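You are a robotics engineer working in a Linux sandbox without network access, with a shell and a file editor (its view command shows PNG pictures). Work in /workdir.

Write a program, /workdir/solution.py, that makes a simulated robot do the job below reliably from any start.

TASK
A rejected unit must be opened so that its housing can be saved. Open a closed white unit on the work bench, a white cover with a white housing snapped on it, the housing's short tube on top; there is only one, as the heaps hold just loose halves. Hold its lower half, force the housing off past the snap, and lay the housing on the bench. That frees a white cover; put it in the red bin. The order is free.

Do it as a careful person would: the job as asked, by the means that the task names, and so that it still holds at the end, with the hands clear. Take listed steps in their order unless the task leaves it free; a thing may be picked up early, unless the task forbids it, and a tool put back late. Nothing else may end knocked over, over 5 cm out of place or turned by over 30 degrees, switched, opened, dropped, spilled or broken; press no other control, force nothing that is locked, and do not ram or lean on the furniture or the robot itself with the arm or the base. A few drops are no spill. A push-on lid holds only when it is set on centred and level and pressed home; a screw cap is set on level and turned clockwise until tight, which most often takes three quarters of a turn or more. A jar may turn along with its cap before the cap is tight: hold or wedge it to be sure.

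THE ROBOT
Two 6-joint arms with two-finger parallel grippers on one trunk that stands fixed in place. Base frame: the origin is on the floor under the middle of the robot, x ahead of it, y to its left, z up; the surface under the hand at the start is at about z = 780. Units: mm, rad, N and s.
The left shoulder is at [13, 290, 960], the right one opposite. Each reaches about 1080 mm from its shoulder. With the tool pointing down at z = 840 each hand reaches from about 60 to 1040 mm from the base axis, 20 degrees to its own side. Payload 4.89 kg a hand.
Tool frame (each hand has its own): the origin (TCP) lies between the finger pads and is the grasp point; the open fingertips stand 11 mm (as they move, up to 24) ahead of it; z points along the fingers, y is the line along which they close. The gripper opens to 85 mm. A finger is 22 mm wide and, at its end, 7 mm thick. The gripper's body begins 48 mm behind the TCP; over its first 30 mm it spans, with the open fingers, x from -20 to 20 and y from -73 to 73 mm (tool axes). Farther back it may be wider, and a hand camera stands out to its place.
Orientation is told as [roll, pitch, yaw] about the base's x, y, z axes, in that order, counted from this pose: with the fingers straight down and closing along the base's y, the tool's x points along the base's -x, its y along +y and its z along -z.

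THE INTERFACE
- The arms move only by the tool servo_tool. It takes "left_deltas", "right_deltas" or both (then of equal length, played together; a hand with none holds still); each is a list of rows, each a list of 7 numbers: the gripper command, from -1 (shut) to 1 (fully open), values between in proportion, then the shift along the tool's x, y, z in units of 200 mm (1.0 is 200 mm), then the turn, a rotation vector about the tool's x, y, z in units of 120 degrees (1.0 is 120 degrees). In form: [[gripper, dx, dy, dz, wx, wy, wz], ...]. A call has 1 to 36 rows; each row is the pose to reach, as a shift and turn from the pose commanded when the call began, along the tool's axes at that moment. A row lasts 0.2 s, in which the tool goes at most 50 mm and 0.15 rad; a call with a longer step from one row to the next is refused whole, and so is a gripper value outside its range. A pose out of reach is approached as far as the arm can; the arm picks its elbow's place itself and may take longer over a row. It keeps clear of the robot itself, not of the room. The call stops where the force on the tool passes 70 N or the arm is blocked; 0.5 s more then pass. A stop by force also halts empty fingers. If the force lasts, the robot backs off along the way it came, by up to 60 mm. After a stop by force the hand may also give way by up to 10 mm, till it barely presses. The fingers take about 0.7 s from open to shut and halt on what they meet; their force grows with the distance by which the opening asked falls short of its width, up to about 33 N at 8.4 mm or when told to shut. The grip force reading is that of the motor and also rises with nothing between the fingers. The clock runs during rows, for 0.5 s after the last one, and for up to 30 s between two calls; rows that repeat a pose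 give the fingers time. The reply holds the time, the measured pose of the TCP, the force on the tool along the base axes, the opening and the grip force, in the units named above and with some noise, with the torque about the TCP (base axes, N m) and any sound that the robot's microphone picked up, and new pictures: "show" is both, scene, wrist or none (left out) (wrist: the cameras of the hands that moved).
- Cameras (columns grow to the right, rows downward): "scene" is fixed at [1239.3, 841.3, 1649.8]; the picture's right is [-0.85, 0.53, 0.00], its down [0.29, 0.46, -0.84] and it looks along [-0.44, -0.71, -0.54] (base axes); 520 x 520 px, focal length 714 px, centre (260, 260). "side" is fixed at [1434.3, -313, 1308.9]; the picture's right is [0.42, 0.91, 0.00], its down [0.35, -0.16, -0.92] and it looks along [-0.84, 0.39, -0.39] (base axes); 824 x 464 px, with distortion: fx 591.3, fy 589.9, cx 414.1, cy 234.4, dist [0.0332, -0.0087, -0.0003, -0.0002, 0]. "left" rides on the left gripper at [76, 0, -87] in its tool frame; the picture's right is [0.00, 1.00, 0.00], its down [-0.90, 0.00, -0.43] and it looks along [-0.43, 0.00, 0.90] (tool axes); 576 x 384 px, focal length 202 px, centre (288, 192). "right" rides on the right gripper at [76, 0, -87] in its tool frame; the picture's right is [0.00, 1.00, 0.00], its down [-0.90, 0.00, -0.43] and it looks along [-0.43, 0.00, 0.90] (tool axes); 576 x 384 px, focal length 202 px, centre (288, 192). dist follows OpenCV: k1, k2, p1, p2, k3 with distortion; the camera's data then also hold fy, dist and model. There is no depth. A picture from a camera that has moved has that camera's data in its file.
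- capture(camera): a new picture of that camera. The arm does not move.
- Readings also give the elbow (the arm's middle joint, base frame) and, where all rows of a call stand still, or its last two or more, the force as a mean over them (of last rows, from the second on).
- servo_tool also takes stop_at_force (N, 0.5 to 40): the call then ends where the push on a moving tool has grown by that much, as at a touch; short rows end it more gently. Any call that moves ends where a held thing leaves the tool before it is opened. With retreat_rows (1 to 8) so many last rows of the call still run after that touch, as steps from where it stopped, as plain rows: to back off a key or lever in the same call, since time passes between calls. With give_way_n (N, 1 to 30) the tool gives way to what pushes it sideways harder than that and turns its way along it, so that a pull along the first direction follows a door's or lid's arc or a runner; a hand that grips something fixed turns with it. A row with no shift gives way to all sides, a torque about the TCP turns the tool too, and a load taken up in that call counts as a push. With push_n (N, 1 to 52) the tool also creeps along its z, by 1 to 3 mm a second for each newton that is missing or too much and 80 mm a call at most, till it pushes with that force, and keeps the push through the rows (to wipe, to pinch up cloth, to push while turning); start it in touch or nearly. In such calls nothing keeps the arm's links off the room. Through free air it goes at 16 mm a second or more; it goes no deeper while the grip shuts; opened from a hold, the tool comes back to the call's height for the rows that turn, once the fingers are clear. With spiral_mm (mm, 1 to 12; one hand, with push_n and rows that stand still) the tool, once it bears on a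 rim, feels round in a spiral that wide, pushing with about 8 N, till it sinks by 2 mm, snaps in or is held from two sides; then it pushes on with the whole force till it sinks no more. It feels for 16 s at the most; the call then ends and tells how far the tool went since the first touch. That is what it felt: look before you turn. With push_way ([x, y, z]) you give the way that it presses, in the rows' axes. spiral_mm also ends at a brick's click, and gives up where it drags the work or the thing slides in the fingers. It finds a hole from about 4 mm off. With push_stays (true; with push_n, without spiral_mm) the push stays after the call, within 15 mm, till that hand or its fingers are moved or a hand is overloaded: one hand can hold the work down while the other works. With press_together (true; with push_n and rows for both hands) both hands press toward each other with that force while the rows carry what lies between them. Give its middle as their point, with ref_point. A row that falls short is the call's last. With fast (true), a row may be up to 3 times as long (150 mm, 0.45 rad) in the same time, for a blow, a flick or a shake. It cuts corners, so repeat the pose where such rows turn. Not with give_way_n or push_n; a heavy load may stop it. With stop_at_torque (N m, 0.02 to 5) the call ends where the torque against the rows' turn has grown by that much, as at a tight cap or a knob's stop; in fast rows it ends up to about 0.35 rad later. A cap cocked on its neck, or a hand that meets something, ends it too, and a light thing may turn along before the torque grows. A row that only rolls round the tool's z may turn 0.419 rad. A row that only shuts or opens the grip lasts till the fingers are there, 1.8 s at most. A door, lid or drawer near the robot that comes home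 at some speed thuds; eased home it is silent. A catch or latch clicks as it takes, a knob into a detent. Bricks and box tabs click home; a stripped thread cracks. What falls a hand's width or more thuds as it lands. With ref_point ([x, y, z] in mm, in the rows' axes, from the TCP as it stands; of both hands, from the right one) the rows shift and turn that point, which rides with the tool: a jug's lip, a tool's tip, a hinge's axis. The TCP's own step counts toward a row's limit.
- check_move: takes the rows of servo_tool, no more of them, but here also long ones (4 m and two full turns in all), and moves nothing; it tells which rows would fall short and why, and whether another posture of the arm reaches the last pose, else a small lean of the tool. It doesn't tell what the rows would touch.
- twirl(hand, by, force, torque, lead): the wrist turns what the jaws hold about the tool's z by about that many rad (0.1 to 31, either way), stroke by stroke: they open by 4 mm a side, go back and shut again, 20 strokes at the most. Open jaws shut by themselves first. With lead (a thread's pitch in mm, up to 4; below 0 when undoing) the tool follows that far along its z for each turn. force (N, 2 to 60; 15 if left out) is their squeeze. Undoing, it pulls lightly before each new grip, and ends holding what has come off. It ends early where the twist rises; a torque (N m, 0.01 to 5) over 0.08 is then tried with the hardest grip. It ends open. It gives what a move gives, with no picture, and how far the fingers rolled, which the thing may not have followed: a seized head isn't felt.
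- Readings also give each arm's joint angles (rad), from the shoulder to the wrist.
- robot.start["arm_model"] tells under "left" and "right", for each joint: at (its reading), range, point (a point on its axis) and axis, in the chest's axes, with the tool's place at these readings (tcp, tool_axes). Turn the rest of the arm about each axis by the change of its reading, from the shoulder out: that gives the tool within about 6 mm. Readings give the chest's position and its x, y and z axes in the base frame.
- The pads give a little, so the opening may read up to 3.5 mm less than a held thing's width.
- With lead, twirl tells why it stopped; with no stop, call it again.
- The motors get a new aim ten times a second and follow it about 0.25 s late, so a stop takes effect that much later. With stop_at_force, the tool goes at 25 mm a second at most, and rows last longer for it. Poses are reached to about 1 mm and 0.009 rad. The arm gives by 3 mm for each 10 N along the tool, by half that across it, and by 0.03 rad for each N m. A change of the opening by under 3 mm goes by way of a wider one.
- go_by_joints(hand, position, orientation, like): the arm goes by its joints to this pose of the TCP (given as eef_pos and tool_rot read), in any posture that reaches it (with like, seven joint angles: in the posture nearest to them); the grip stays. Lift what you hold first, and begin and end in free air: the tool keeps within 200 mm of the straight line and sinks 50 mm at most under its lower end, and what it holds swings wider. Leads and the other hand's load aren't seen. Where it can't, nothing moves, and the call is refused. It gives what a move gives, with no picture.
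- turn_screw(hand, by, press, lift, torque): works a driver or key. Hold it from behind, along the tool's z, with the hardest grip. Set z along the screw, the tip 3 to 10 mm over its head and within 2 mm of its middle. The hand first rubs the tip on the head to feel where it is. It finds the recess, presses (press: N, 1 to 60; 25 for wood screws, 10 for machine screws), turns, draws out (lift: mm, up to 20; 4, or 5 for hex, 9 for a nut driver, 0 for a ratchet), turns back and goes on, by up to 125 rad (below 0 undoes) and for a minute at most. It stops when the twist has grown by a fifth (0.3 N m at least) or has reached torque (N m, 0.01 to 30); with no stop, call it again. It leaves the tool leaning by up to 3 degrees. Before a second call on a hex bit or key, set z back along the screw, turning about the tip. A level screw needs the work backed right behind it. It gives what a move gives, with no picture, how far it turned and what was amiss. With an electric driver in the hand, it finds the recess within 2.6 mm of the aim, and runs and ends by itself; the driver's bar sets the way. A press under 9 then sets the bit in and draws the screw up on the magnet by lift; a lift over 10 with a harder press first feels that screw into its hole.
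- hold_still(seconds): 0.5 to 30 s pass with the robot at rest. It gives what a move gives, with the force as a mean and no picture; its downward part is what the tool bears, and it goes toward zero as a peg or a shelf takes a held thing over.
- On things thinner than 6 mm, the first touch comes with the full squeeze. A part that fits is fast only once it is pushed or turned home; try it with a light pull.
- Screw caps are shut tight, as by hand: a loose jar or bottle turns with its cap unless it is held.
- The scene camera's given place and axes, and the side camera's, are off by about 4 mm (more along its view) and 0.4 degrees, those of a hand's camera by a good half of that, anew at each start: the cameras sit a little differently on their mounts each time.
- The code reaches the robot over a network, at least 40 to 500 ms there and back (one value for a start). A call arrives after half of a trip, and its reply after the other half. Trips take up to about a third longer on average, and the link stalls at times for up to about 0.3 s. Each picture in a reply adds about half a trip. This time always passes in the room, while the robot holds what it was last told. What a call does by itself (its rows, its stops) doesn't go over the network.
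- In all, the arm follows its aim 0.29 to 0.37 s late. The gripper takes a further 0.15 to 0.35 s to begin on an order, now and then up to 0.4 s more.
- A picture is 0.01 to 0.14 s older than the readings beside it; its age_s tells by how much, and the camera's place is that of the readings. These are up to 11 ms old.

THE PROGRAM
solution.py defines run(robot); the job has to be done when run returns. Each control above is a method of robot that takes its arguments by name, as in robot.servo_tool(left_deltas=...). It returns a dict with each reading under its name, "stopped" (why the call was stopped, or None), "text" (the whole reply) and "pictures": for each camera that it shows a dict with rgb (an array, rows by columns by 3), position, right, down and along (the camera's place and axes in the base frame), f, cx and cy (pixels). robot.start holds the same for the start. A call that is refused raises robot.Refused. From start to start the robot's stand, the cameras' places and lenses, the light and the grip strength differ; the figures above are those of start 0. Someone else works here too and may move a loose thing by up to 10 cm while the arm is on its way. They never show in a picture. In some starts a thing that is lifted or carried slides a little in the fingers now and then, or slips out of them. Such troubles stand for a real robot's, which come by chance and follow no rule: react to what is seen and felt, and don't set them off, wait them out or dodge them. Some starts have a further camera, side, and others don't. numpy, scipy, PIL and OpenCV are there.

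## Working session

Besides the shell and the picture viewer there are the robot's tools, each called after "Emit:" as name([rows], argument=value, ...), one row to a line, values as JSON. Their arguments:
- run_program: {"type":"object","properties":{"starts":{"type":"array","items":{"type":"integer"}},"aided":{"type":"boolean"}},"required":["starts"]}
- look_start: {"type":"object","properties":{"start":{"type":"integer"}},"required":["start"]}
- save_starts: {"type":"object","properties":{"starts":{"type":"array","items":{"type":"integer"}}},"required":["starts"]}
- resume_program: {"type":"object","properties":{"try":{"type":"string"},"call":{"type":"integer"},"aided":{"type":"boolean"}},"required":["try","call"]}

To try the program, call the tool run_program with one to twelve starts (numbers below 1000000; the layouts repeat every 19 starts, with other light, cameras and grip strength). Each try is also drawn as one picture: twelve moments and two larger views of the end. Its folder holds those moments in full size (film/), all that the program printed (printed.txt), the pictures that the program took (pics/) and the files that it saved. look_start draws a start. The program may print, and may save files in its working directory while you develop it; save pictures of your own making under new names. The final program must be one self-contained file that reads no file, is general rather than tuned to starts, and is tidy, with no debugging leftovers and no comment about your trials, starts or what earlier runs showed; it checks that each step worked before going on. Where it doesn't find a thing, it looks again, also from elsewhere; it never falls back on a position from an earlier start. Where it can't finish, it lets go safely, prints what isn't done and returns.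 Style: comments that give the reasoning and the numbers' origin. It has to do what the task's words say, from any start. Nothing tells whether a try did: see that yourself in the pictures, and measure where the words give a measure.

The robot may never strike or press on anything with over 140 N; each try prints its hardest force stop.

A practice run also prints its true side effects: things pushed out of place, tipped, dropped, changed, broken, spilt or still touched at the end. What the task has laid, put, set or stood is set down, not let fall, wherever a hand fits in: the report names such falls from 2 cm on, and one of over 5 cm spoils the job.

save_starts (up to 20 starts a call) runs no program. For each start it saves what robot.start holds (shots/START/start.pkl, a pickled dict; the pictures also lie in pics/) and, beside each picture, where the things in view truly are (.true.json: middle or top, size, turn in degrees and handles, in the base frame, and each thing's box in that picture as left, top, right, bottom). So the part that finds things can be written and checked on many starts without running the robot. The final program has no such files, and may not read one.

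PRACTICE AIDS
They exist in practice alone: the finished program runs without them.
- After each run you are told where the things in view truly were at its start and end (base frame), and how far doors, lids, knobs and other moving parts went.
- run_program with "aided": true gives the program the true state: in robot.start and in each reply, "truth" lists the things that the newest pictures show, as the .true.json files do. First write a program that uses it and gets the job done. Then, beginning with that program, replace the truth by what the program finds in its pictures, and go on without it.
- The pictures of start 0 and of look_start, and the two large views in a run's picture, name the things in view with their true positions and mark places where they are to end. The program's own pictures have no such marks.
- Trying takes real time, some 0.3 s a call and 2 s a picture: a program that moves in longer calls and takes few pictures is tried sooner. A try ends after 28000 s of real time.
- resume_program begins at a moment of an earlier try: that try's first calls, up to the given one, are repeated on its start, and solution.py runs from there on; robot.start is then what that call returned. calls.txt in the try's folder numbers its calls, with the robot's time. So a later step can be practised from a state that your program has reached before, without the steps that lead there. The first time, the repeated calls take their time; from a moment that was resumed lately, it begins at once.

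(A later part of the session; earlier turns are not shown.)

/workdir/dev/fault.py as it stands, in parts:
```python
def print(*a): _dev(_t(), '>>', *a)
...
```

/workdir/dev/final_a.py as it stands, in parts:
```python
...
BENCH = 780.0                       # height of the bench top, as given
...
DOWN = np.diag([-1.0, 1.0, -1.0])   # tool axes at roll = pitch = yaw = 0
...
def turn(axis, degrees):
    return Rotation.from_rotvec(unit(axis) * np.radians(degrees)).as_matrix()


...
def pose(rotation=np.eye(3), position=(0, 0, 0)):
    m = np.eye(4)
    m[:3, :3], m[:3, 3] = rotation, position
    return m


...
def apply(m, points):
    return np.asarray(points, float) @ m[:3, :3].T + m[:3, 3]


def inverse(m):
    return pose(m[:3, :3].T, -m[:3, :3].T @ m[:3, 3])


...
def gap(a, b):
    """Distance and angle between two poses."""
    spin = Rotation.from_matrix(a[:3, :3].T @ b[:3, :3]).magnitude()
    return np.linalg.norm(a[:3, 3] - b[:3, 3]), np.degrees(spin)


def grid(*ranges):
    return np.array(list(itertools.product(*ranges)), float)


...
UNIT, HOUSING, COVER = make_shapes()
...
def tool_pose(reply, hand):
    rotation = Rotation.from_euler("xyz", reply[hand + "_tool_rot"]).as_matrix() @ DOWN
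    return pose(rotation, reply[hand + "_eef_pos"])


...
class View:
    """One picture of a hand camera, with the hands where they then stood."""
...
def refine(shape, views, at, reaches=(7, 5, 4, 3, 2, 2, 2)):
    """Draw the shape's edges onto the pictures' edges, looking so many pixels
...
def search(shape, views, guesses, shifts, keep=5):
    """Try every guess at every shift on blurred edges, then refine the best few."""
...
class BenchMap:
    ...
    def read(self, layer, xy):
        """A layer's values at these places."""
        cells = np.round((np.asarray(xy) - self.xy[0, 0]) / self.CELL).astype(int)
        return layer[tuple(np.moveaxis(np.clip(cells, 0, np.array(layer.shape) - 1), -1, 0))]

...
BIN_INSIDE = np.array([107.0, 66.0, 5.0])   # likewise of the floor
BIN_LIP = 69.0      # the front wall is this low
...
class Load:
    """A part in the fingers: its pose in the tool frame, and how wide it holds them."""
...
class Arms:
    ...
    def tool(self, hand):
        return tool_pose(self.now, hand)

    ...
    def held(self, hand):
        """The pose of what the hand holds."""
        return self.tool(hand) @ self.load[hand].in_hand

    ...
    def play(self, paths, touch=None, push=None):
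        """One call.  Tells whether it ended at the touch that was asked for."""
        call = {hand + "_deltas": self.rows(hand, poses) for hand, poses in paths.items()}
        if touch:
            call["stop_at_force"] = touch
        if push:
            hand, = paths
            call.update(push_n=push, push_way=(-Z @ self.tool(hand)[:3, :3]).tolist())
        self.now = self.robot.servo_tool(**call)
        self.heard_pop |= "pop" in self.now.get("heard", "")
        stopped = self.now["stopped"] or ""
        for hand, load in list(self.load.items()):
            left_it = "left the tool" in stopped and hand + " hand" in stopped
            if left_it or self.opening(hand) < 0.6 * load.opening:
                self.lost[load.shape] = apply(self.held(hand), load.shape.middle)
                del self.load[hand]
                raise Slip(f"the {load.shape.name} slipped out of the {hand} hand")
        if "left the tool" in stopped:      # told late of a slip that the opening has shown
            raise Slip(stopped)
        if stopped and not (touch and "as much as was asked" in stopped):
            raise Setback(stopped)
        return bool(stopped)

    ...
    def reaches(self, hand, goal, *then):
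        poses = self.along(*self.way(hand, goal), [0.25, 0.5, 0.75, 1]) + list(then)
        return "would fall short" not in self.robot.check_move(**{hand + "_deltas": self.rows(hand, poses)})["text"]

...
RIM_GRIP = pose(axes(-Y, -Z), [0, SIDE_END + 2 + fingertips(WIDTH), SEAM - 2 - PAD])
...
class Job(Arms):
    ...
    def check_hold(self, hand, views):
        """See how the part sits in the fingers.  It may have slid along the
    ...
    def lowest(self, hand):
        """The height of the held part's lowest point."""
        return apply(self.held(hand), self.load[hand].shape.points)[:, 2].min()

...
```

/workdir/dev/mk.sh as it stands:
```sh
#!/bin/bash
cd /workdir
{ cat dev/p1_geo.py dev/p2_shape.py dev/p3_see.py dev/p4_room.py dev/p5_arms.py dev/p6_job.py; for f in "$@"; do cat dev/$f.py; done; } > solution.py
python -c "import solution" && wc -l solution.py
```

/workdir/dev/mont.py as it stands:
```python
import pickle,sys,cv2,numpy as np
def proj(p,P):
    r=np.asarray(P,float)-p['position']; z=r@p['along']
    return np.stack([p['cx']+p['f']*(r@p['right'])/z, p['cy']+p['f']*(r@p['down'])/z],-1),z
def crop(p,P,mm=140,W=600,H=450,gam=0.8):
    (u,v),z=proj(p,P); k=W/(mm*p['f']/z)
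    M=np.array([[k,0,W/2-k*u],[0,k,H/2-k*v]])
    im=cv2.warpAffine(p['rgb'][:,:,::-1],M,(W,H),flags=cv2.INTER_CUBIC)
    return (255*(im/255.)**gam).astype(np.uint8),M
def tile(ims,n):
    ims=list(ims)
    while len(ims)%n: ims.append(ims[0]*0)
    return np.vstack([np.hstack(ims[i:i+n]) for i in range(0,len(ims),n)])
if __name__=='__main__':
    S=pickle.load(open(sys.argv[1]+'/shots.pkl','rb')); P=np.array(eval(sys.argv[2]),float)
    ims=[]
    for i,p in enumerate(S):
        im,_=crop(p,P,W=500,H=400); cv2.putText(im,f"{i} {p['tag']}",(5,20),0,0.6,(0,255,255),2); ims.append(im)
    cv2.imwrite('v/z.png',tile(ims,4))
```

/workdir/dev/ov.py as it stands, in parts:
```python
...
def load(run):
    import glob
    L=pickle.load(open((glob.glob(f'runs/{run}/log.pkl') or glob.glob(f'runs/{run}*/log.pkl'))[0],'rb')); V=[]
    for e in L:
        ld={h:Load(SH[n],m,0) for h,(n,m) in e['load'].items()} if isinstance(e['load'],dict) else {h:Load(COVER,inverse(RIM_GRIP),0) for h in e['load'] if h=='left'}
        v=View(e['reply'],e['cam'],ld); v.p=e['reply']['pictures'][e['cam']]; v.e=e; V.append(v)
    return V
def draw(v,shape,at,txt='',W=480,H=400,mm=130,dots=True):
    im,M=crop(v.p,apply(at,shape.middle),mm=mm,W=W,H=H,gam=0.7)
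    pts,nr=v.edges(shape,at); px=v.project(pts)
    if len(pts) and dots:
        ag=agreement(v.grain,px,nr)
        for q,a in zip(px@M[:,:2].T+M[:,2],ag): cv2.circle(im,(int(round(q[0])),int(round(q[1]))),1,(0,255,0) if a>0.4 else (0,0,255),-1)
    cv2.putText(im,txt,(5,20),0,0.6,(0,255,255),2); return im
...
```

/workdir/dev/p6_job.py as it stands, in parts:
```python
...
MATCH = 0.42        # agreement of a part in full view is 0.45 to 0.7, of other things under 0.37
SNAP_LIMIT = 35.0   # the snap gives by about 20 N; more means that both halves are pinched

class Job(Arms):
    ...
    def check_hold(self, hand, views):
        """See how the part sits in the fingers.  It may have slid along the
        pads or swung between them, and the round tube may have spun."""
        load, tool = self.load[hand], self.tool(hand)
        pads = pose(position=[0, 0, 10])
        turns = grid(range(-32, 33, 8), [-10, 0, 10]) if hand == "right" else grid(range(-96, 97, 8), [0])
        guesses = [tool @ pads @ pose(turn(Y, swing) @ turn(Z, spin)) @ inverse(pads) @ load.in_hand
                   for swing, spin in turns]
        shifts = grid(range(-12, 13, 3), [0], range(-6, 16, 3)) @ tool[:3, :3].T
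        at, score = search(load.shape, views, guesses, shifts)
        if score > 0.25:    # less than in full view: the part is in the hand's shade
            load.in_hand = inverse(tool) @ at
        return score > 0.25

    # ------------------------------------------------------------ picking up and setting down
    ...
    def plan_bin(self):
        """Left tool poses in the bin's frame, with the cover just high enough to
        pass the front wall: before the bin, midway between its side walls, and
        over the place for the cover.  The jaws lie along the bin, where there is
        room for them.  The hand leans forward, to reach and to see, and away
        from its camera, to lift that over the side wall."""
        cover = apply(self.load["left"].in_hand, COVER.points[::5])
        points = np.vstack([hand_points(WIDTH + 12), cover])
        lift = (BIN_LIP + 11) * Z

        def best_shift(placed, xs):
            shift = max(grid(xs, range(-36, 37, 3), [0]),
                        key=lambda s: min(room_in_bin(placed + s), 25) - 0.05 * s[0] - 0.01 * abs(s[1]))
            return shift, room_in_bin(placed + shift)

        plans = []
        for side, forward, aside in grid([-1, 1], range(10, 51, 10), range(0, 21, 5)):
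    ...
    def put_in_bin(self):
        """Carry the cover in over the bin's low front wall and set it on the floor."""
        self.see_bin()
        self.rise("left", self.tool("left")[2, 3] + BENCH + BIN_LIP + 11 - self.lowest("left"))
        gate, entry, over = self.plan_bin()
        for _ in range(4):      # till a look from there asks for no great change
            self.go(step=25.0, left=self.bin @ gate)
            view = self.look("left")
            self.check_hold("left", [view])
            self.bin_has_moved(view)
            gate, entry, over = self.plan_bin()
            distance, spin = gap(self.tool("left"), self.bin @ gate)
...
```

```bash
cd /workdir; sed -n '40,134p' runs/032_start50/calls.txt | sed 's/servo_tool/S/; s/check_move/c/; s/capture/CAP/; s/ s / /' | tr '\n' ';'; echo; python - <<'EOF'
import cv2,numpy as np,json,glob
ims=[]
fs=sorted(glob.glob('runs/032_start50/pics/*_left.png'))
print(fs)
for f in fs[2:11]:
    im=cv2.imread(f); im=(255*(im/255.)**0.75).astype(np.uint8)
    j=json.load(open(f[:-3]+'json')); n=f.split('/')[-1]; print(n,j['position'],j['along'])
    cv2.putText(im,n,(5,20),0,0.6,(0,255,255),2); ims.append(im)
while len(ims)%3: ims.append(ims[0]*0)
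cv2.imwrite('v/z.png',np.vstack([np.hstack(ims[i:i+3]) for i in range(0,len(ims),3)]))
EOF
```

```text
40 80.7 S;41 82.9 S;42 83.1 CAP;43 86.2 c;44 88.2 S;45 92.1 S;46 92.3 CAP;47 93.1 c;48 94.7 S;49 96.0 c;50 99.0 S;51 99.2 CAP;52 101.5 c;53 103.1 S;54 106.6 S;55 106.8 CAP;56 109.6 S;57 110.8 c;58 111.1 c;59 111.3 c;60 111.5 c;61 111.8 c;62 112.0 c;63 112.3 c;64 112.6 c;65 112.9 c;66 113.1 c;67 113.3 c;68 113.6 c;69 113.9 c;70 114.1 c;71 117.9 S;72 121.4 S;73 121.7 CAP;74 124.0 c;75 124.3 c;76 124.5 c;77 124.7 c;78 125.0 c;79 125.2 c;80 126.8 S;81 130.3 S;82 130.6 CAP;83 133.2 S;84 134.4 c;85 134.6 c;86 134.8 c;87 135.1 c;88 135.3 c;89 135.5 c;90 135.8 c;91 136.0 c;92 136.2 c;93 136.5 c;94 136.8 c;95 137.0 c;96 137.2 c;97 140.0 S;98 140.2 CAP;99 142.5 c;100 142.7 c;101 143.0 c;102 143.3 c;103 143.5 c;104 143.8 c;105 144.0 c;106 144.3 c;107 144.6 c;108 144.8 c;109 145.1 c;110 146.6 S;111 150.2 S;112 150.4 CAP;113 152.4 S;114 155.8 S;115 159.0 S;116 161.0 S;117 162.7 S;118 163.0 c;119 165.0 S;120 166.9 S;121 167.2 c;122 168.6 S;123 170.3 S;124 170.5 c;125 172.7 S;126 172.9 CAP;127 173.7 c;128 175.2 S;129 175.5 CAP;130 176.2 c;131 177.9 S;132 178.2 CAP;133 183.1 S;
['runs/032_start50/pics/000_left.png', 'runs/032_start50/pics/003_left.png', 'runs/032_start50/pics/024_left.png', 'runs/032_start50/pics/066_left.png', 'runs/032_start50/pics/071_left.png', 'runs/032_start50/pics/091_left.png', 'runs/032_start50/pics/101_left.png', 'runs/032_start50/pics/118_left.png', 'runs/032_start50/pics/133_left.png', 'runs/032_start50/pics/149_left.png', 'runs/032_start50/pics/152_left.png', 'runs/032_start50/pics/156_left.png']
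024_left.png [576.7, 203.2, 894.6] [-0.0001, -0.943, -0.3328]
066_left.png [643.8, 177.2, 1010.3] [0.3349, -0.267, -0.9036]
071_left.png [870.2, 174.0, 996.8] [0.3286, -0.1805, -0.927]
091_left.png [729.3, 86.3, 996.0] [0.5033, 0.0611, -0.8619]
101_left.png [942.7, 62.3, 991.3] [0.5009, 0.1532, -0.8519]
118_left.png [732.5, 48.9, 991.0] [0.6354, 0.1054, -0.765]
133_left.png [971.1, 51.5, 995.2] [0.4945, 0.103, -0.8631]
149_left.png [800.9, 90.4, 1066.8] [0.439, 0.4414, -0.7827]
152_left.png [859.7, 84.0, 1062.8] [0.4268, 0.451, -0.7839]
```

View /workdir/v/z.png

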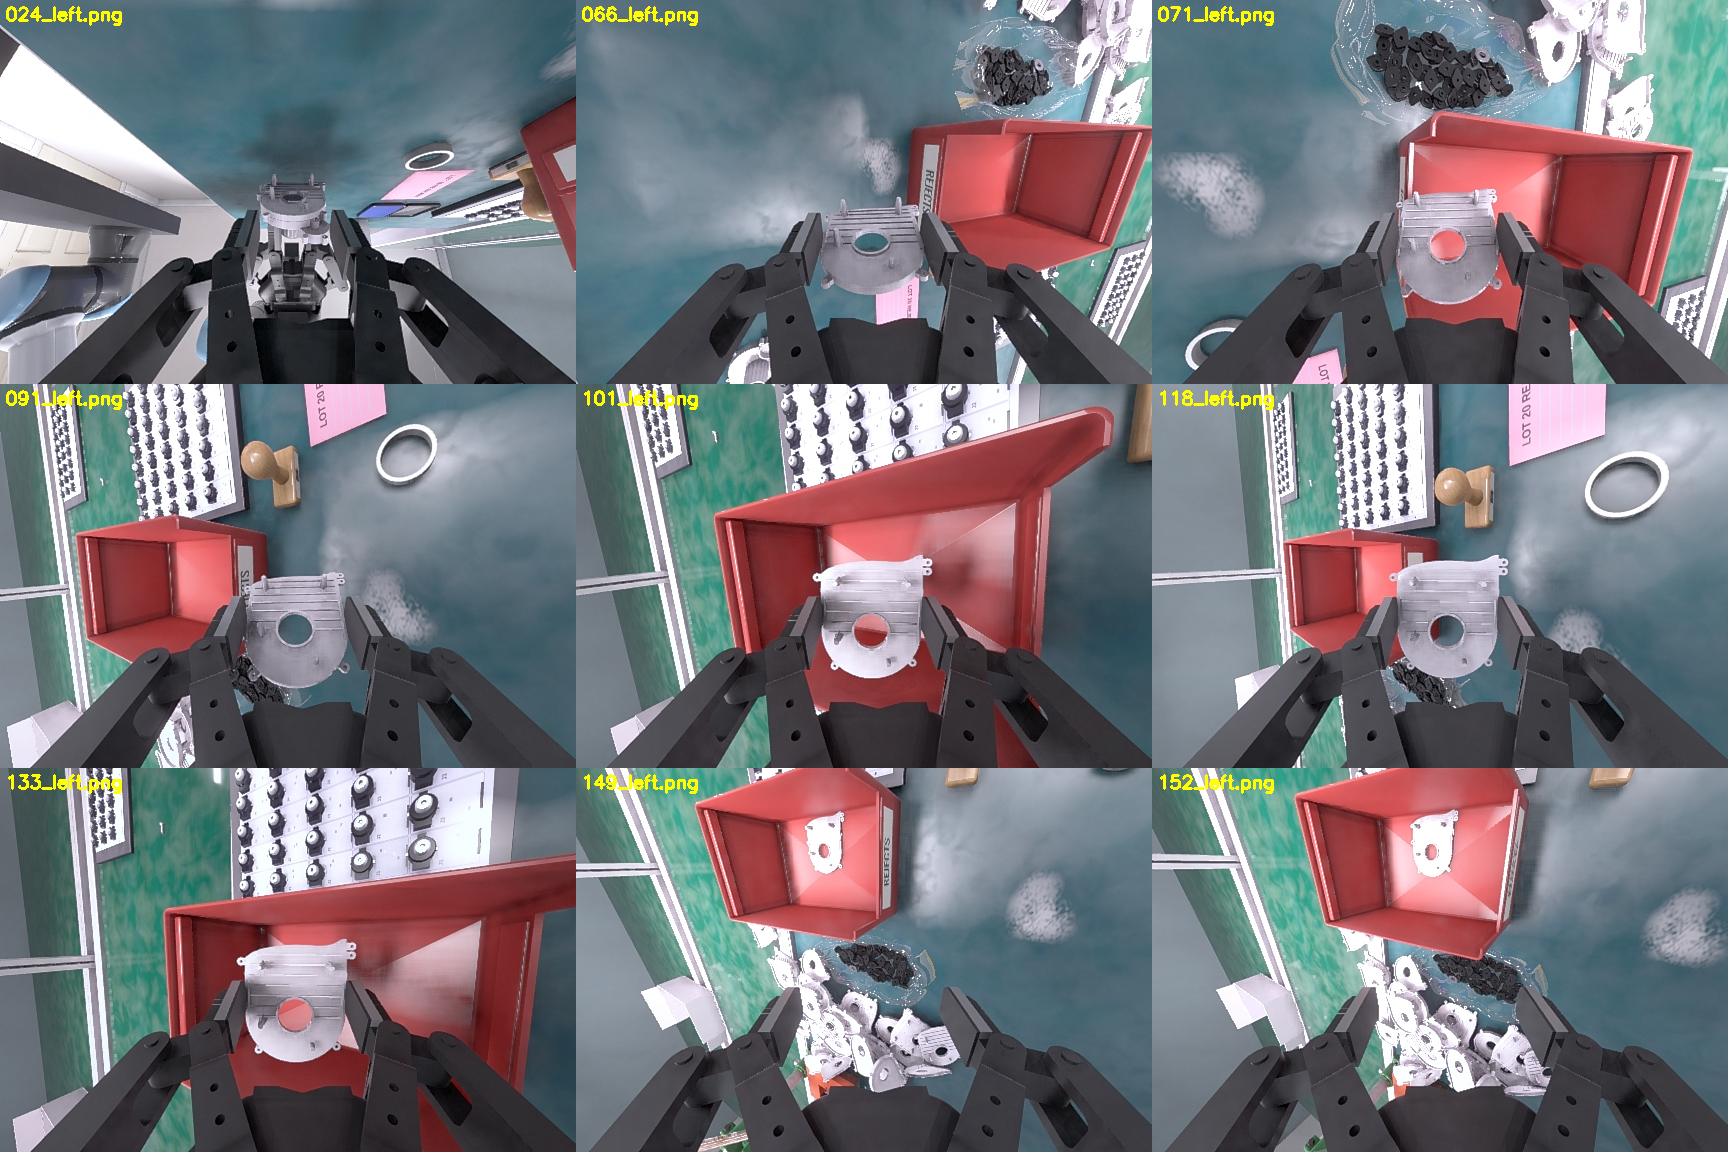

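```bash
cd /workdir; cat > dev/pv.py <<'EOF'
import sys,json,glob; sys.path.insert(0,'dev')
from ov import *
def pview(f,opening=64):
    j=json.load(open(f[:-3]+'json')); rgb=cv2.imread(f)[:,:,::-1].copy()
    C=pose(np.column_stack([j['right'],j['down'],j['along']]),j['position'])
    a=np.radians(25.5); M=pose(np.column_stack([[0,1,0],[-np.cos(a),0,-np.sin(a)],[-np.sin(a),0,np.cos(a)]]),[76,0,-87])
    T=C@inverse(M); e=Rotation.from_matrix(T[:3,:3]@DOWN.T).as_euler('xyz')
    r={'left_tool_rot':e,'left_eef_pos':T[:3,3],'left_opening':opening,'right_tool_rot':[0,0,0],'right_eef_pos':[440,-230,1130],'right_opening':85,'pictures':{'left':{**j,'rgb':rgb}}}
    v=View(r,'left',{}); v.p=r['pictures']['left']; v.r=r; return v
class J(Job):
    def __init__(s,v,m): s.now=v.r; s.load={'left':Load(COVER,m,64)}
def hold(v,m=inverse(RIM_GRIP)):
    j=J(v,m); ok=j.check_hold('left',[v]); at=j.held('left'); d=j.load['left'].in_hand@RIM_GRIP
    return j,at,f"{ok} sc {refine(COVER,[v],at,(2,))[1]:.2f} off {d[:3,3]} rot {np.degrees(Rotation.from_matrix(d[:3,:3]).as_rotvec())} lowest {j.lowest('left')-BENCH:.0f} tcp {j.tool('left')[:3,3]}"
if __name__=='__main__':
    ims=[]
    for f in sys.argv[1:]:
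        v=pview(f); j,at,t=hold(v); print(f[5:],t); ims.append(draw(v,COVER,at,f[9:-9]))
    cv2.imwrite('v/z.png',tile(ims,4))
EOF
ls runs/032_start46/pics/*left.png | tr '\n' ' '; sed -n '40,72p' runs/032_start46/calls.txt | sed 's/servo_tool/S/; s/check_move/c/; s/capture/CAP/; s/ s / /' | tr '\n' ';'; echo; python dev/pv.py runs/032_start50/pics/066_left.png runs/032_start50/pics/071_left.png $(ls runs/032_start46/pics/*left.png | tail -n 5 | head -2)
```

```text
runs/032_start46/pics/000_left.png runs/032_start46/pics/002_left.png runs/032_start46/pics/027_left.png runs/032_start46/pics/069_left.png runs/032_start46/pics/079_left.png runs/032_start46/pics/082_left.png runs/032_start46/pics/086_left.png 40 65.1 S;41 65.2 CAP;42 68.2 S;43 71.1 S;44 72.8 S;45 74.5 S;46 76.5 S;47 76.6 CAP;48 79.2 c;49 80.9 S;50 84.6 S;51 84.7 CAP;52 85.3 c;53 86.6 S;54 87.7 c;55 90.5 S;56 90.6 CAP;57 92.5 c;58 94.5 S;59 94.7 c;60 96.2 S;61 98.3 S;62 98.4 c;63 99.9 S;64 100.0 CAP;65 100.5 c;66 101.8 S;67 102.0 CAP;68 102.5 c;69 103.8 S;70 103.9 CAP;71 108.1 S;
032_start50/pics/066_left.png True sc 0.26 off [11.5  -0.1   3.03] rot [ -1.35 -73.     0.34] lowest 106 tcp [678.6  117.49 917.74]
032_start50/pics/071_left.png True sc 0.28 off [ 9.98  1.41 10.23] rot [  3.36 -86.82   2.42] lowest 87 tcp [904.98 123.29 899.01]
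032_start46/pics/027_left.png True sc 0.26 off [-4.4   0.44 23.81] rot [  -6.89 -102.88    4.3 ] lowest 74 tcp [527.62  87.76 883.85]
032_start46/pics/069_left.png True sc 0.35 off [-5.37  2.14  1.01] rot [-1.25  7.29 -0.31] lowest 81 tcp [619.88 114.79 919.53]
```

View /workdir/v/z.png

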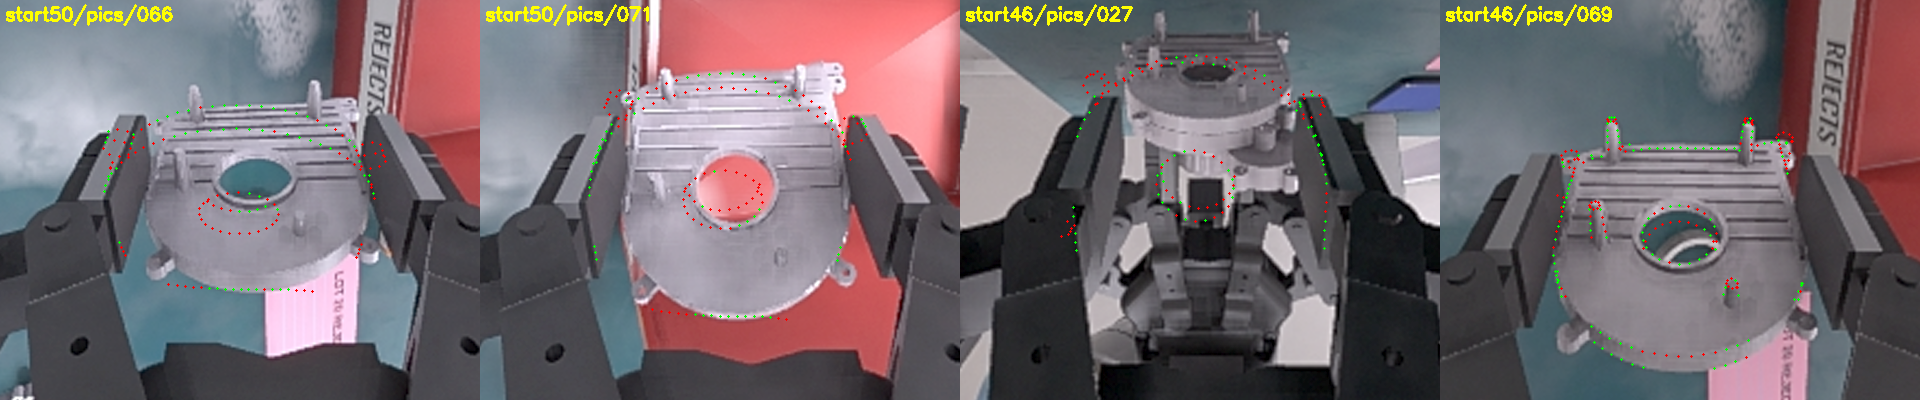

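```bash
cd /workdir; cat > dev/t25.py <<'EOF'
import sys; sys.path.insert(0,'dev')
from pv import *
from multiprocessing import Pool
def wide(v,m):
    tool=tool_pose(v.e['reply'] if hasattr(v,'e') else v.r,'left'); pads=pose(position=[0,0,10])
    guesses=[tool@pads@pose(turn(Y,s))@inverse(pads)@m for s in range(-96,97,8)]
    at,sc=search(COVER,[v],guesses,grid(range(-24,25,3),[0],range(-6,19,3))@tool[:3,:3].T,keep=12)
    return inverse(tool)@at,sc
def desc(m,m0):
    d=m@inverse(m0); c=apply(m,[0,-4,-37.5])-apply(m0,[0,-4,-37.5])
    return 'dx%3.0f dz%3.0f sw%4.0f'%(c[0],c[2],np.degrees(Rotation.from_matrix(d[:3,:3]).as_rotvec()[1]))
def one(d):
    V=load(d[5:]+'/../'+d[5:]); out=[]
    for k,v in enumerate(V):
        if v.camera!='left' or not isinstance(v.e['load'],dict) or v.e['load'].get('left',[0])[0]!='cover' or not v.e['fits']: continue
        m0=v.e['load']['left'][1]; n,at,sc=v.e['fits'][0]; m=inverse(tool_pose(v.e['reply'],'left'))@at
        mw,sw=wide(v,m0)
        out.append((d[5:],k,'flats' if abs(m0[2,2])>0.6 else 'rim',sc,desc(m,m0),sw,desc(mw,m0),gap(m,mw)))
    return out
if __name__=='__main__':
    v=pview('runs/032_start50/pics/066_left.png'); m0=inverse(RIM_GRIP); mw,sw=wide(v,m0); print(sw,desc(mw,m0))
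    ds=[d for d in sorted(glob.glob('runs/01[3-9]_*')+glob.glob('runs/02*')) if glob.glob(d+'/log.pkl')]
    with Pool(4) as p: R=sum(p.map(one,ds),[])
    for g in ('rim','flats'): print(g,np.percentile([r[3] for r in R if r[2]==g],[0,5,25,50,75,100]),np.percentile([r[5] for r in R if r[2]==g],[0,5,25,50,75,100]))
    for r in R:
        if r[3]<0.33 or r[7][1]>10 or abs(int(r[4][-4:]))>15: print(r[0],r[1],r[2],'%.2f %s | %.2f %s'%r[3:7])
EOF
time python dev/t25.py
```

```text
0.25449621789936777 dx  6 dz-16 sw -73
rim [0.31 0.34 0.38 0.42 0.44 0.48] [0.31 0.34 0.39 0.42 0.44 0.48]
flats [0.49 0.5  0.55 0.56 0.61 0.65] [0.5  0.51 0.55 0.58 0.6  0.65]
013_start11 11 flats 0.58 dx -5 dz  4 sw -26 | 0.58 dx -5 dz  4 sw -27
015_start6 9 flats 0.61 dx -3 dz  3 sw -20 | 0.61 dx -3 dz  3 sw -20
017_start30 8 rim 0.31 dx  0 dz  3 sw   6 | 0.31 dx  0 dz  3 sw   6
020_start1 14 flats 0.62 dx -4 dz  3 sw -18 | 0.61 dx -4 dz  4 sw -17
020_start3 15 flats 0.60 dx -5 dz  6 sw -17 | 0.60 dx -5 dz  6 sw -17
020_start4 11 flats 0.56 dx -1 dz  1 sw -22 | 0.57 dx  1 dz -1 sw -37
020_start5 14 flats 0.56 dx -4 dz  2 sw -31 | 0.58 dx -4 dz  2 sw -31
020_start8 15 flats 0.56 dx -4 dz  6 sw -22 | 0.57 dx  0 dz  1 sw -41
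021_start0 24 flats 0.50 dx  2 dz -8 sw -20 | 0.50 dx  3 dz -8 sw -23
021_start12 13 flats 0.58 dx -4 dz  6 sw -20 | 0.58 dx -4 dz  6 sw -20
021_start15 11 flats 0.56 dx -4 dz  3 sw -22 | 0.56 dx -4 dz  3 sw -22
021_start15 18 flats 0.57 dx -4 dz  6 sw -17 | 0.57 dx -4 dz  6 sw -17
021_start6 30 flats 0.60 dx -2 dz  3 sw -29 | 0.61 dx -2 dz  3 sw -32
022_start1 10 rim 0.32 dx  1 dz  0 sw   4 | 0.33 dx-10 dz -1 sw -87
023_start1 9 rim 0.33 dx  1 dz -1 sw   3 | 0.33 dx  1 dz -1 sw   3
023_start8 14 flats 0.56 dx -5 dz  8 sw -18 | 0.59 dx -0 dz  3 sw -41
023_start8 21 flats 0.55 dx -4 dz  6 sw -32 | 0.55 dx -4 dz  5 sw -34
025_start15 15 flats 0.61 dx -5 dz  6 sw -17 | 0.60 dx -6 dz  8 sw -15
025_start2 11 flats 0.55 dx -4 dz  7 sw -19 | 0.55 dx -3 dz  5 sw -34
026_start13 15 flats 0.61 dx -6 dz  7 sw -16 | 0.60 dx -5 dz  6 sw -17
026_start15 16 flats 0.59 dx -5 dz  6 sw -22 | 0.59 dx -5 dz  6 sw -22
026_start7 81 flats 0.62 dx -4 dz  6 sw -21 | 0.62 dx -4 dz  6 sw -21
027_start3 35 flats 0.57 dx -6 dz  6 sw -19 | 0.59 dx -3 dz  2 sw  -5
028_start10 11 flats 0.49 dx -2 dz  2 sw -13 | 0.50 dx -0 dz -1 sw  -3
028_start10 28 flats 0.51 dx -2 dz  4 sw -13 | 0.55 dx  1 dz -1 sw -33
029_start101 19 flats 0.56 dx -2 dz  2 sw -22 | 0.58 dx -3 dz  2 sw -33
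029_start102 17 flats 0.61 dx -5 dz  6 sw -16 | 0.61 dx -5 dz  5 sw -24
029_start103 11 flats 0.62 dx  2 dz -4 sw -36 | 0.62 dx  2 dz -4 sw -36
029_start104 11 flats 0.56 dx -4 dz  5 sw -28 | 0.58 dx -3 dz  4 sw  -4
029_start104 19 flats 0.54 dx -5 dz  7 sw -27 | 0.55 dx -4 dz  6 sw   0
029_start105 11 flats 0.53 dx -5 dz  5 sw -17 | 0.53 dx -5 dz  5 sw -17
029_start105 15 flats 0.63 dx -4 dz  4 sw -33 | 0.63 dx -4 dz  4 sw -33
029_start105 26 flats 0.63 dx -5 dz  5 sw -19 | 0.63 dx -5 dz  5 sw -19
029_start26 11 flats 0.58 dx -6 dz  7 sw -24 | 0.58 dx -6 dz  8 sw -24
029_start26 19 flats 0.55 dx -7 dz  8 sw -22 | 0.55 dx -7 dz  8 sw -22
029_start30 17 flats 0.58 dx -5 dz  6 sw -18 | 0.56 dx -6 dz  7 sw -17
029_start30 28 flats 0.54 dx -7 dz  4 sw -30 | 0.54 dx -7 dz  4 sw -30
real	1m27.398s
user	2m34.482s
sys	0m13.341s
```

```bash
cd /workdir; python - <<'EOF'
import glob,re,numpy as np
np.set_printoptions(precision=2,suppress=True,linewidth=170)
sc={'unit':[],'housing':[]}; low={'left':[],'right':[]}; bad=[]
for d in sorted(glob.glob('runs/01[3-9]*/dev.txt')+glob.glob('runs/0[23]*/dev.txt')):
    L=open(d).read().split('\n')
    for i,l in enumerate(L):
        if 'check_hold right' in l:
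            m=re.search(r'search (\w+) v\[[^\]]*\] ([\d.]+)',L[i-1])
            if m and m.group(1) in sc: sc[m.group(1)].append(float(m.group(2)))
            else: bad.append((d,l))
        m=re.search(r'lower_onto (\w+) (\w+) ([-\d.]+)',l)
        if m:
            low[m.group(1)].append(float(m.group(3)))
            if m.group(2)=='False' or abs(float(m.group(3)))>9: print(d[5:-8],l)
for k,v in sc.items(): print(k,len(v),np.percentile(v,[0,1,5,50,100]))
for k,v in low.items(): print(k,len(v),np.percentile(v,[0,5,25,50,75,95,100]))
print(bad)
EOF
```

```text
017_start27 116.0 lower_onto right True 12.4
020_start2  70.3 lower_onto right False 22.5
025_start2 140.7 lower_onto left True -10.2
unit 123 [0.34 0.35 0.38 0.45 0.69]
housing 93 [0.52 0.54 0.57 0.62 0.75]
left 45 [-10.2   -6.08  -3.4   -1.3    0.8    3.16   4.7 ]
right 85 [-6.9  -3.82 -2.1   0.2   1.7   3.9  22.5 ]
[]
```

```bash
cd /workdir; python - <<'EOF'
def sub(p,a,b):
    s=open(p).read(); assert s.count(a)==1,(p,a,s.count(a)); open(p,'w').write(s.replace(a,b))
sub('dev/p6_job.py','''        if score > 0.25:    # less than in full view: the part is in the hand's shade
            load.in_hand = inverse(tool) @ at
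        return score > 0.25
''','''        # In the hand's shade a part scores less than in full view.  But the cover
        # has little shape, and a wrong pose of it may score as much.
        seen = score > (MATCH if load.shape is COVER else 0.25)
        if seen:
            load.in_hand = inverse(tool) @ at
        return seen
''')
sub('dev/p6_job.py','''SNAP_LIMIT = 35.0 ''','''OVER_LIP = BIN_LIP + 30     # the cover passes this high, as it may slide or swing lower on the way
SNAP_LIMIT = 35.0 ''')
sub('dev/p6_job.py','lift = (BIN_LIP + 11) * Z','lift = OVER_LIP * Z')
sub('dev/p6_job.py','BENCH + BIN_LIP + 11 - self.lowest("left")','BENCH + OVER_LIP - self.lowest("left")')
sub('dev/p6_job.py','''with the cover just high enough to
        pass the front wall: before''','''with the cover high enough to
        pass the front wall: before''')
EOF
grep -n "OVER_LIP\|lift" dev/p6_job.py
```

```text
24:OVER_LIP = BIN_LIP + 30     # the cover passes this high, as it may slide or swing lower on the way
205:        """Find the part and lift it; the opening tells whether the fingers have
431:        from its camera, to lift that over the side wall."""
434:        lift = OVER_LIP * Z
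449:                entry = best_shift(placed + lift, shift[:1])[0]
451:                              shifted(tool, entry + lift), shifted(tool, shift + lift)))
455:            if self.reaches("left", *(self.bin @ p for p in (gate, shifted(over, 15 * X), shifted(over, -lift)))):
462:        self.rise("left", self.tool("left")[2, 3] + BENCH + OVER_LIP - self.lowest("left"))
```

```bash
cd /workdir; python - <<'EOF'
def sub(p,a,b):
    s=open(p).read(); assert s.count(a)==1,(p,a,s.count(a)); open(p,'w').write(s.replace(a,b))
sub('dev/p6_job.py','OVER_LIP = BIN_LIP + 30 ','OVER_LIP = BIN_LIP + 35 ')
sub('dev/p6_job.py','lift = OVER_LIP * Z','lift = (OVER_LIP - BIN_INSIDE[2]) * Z')
EOF
dev/mk.sh tail; rm -f dev.txt
```

```text
1353 solution.py
```

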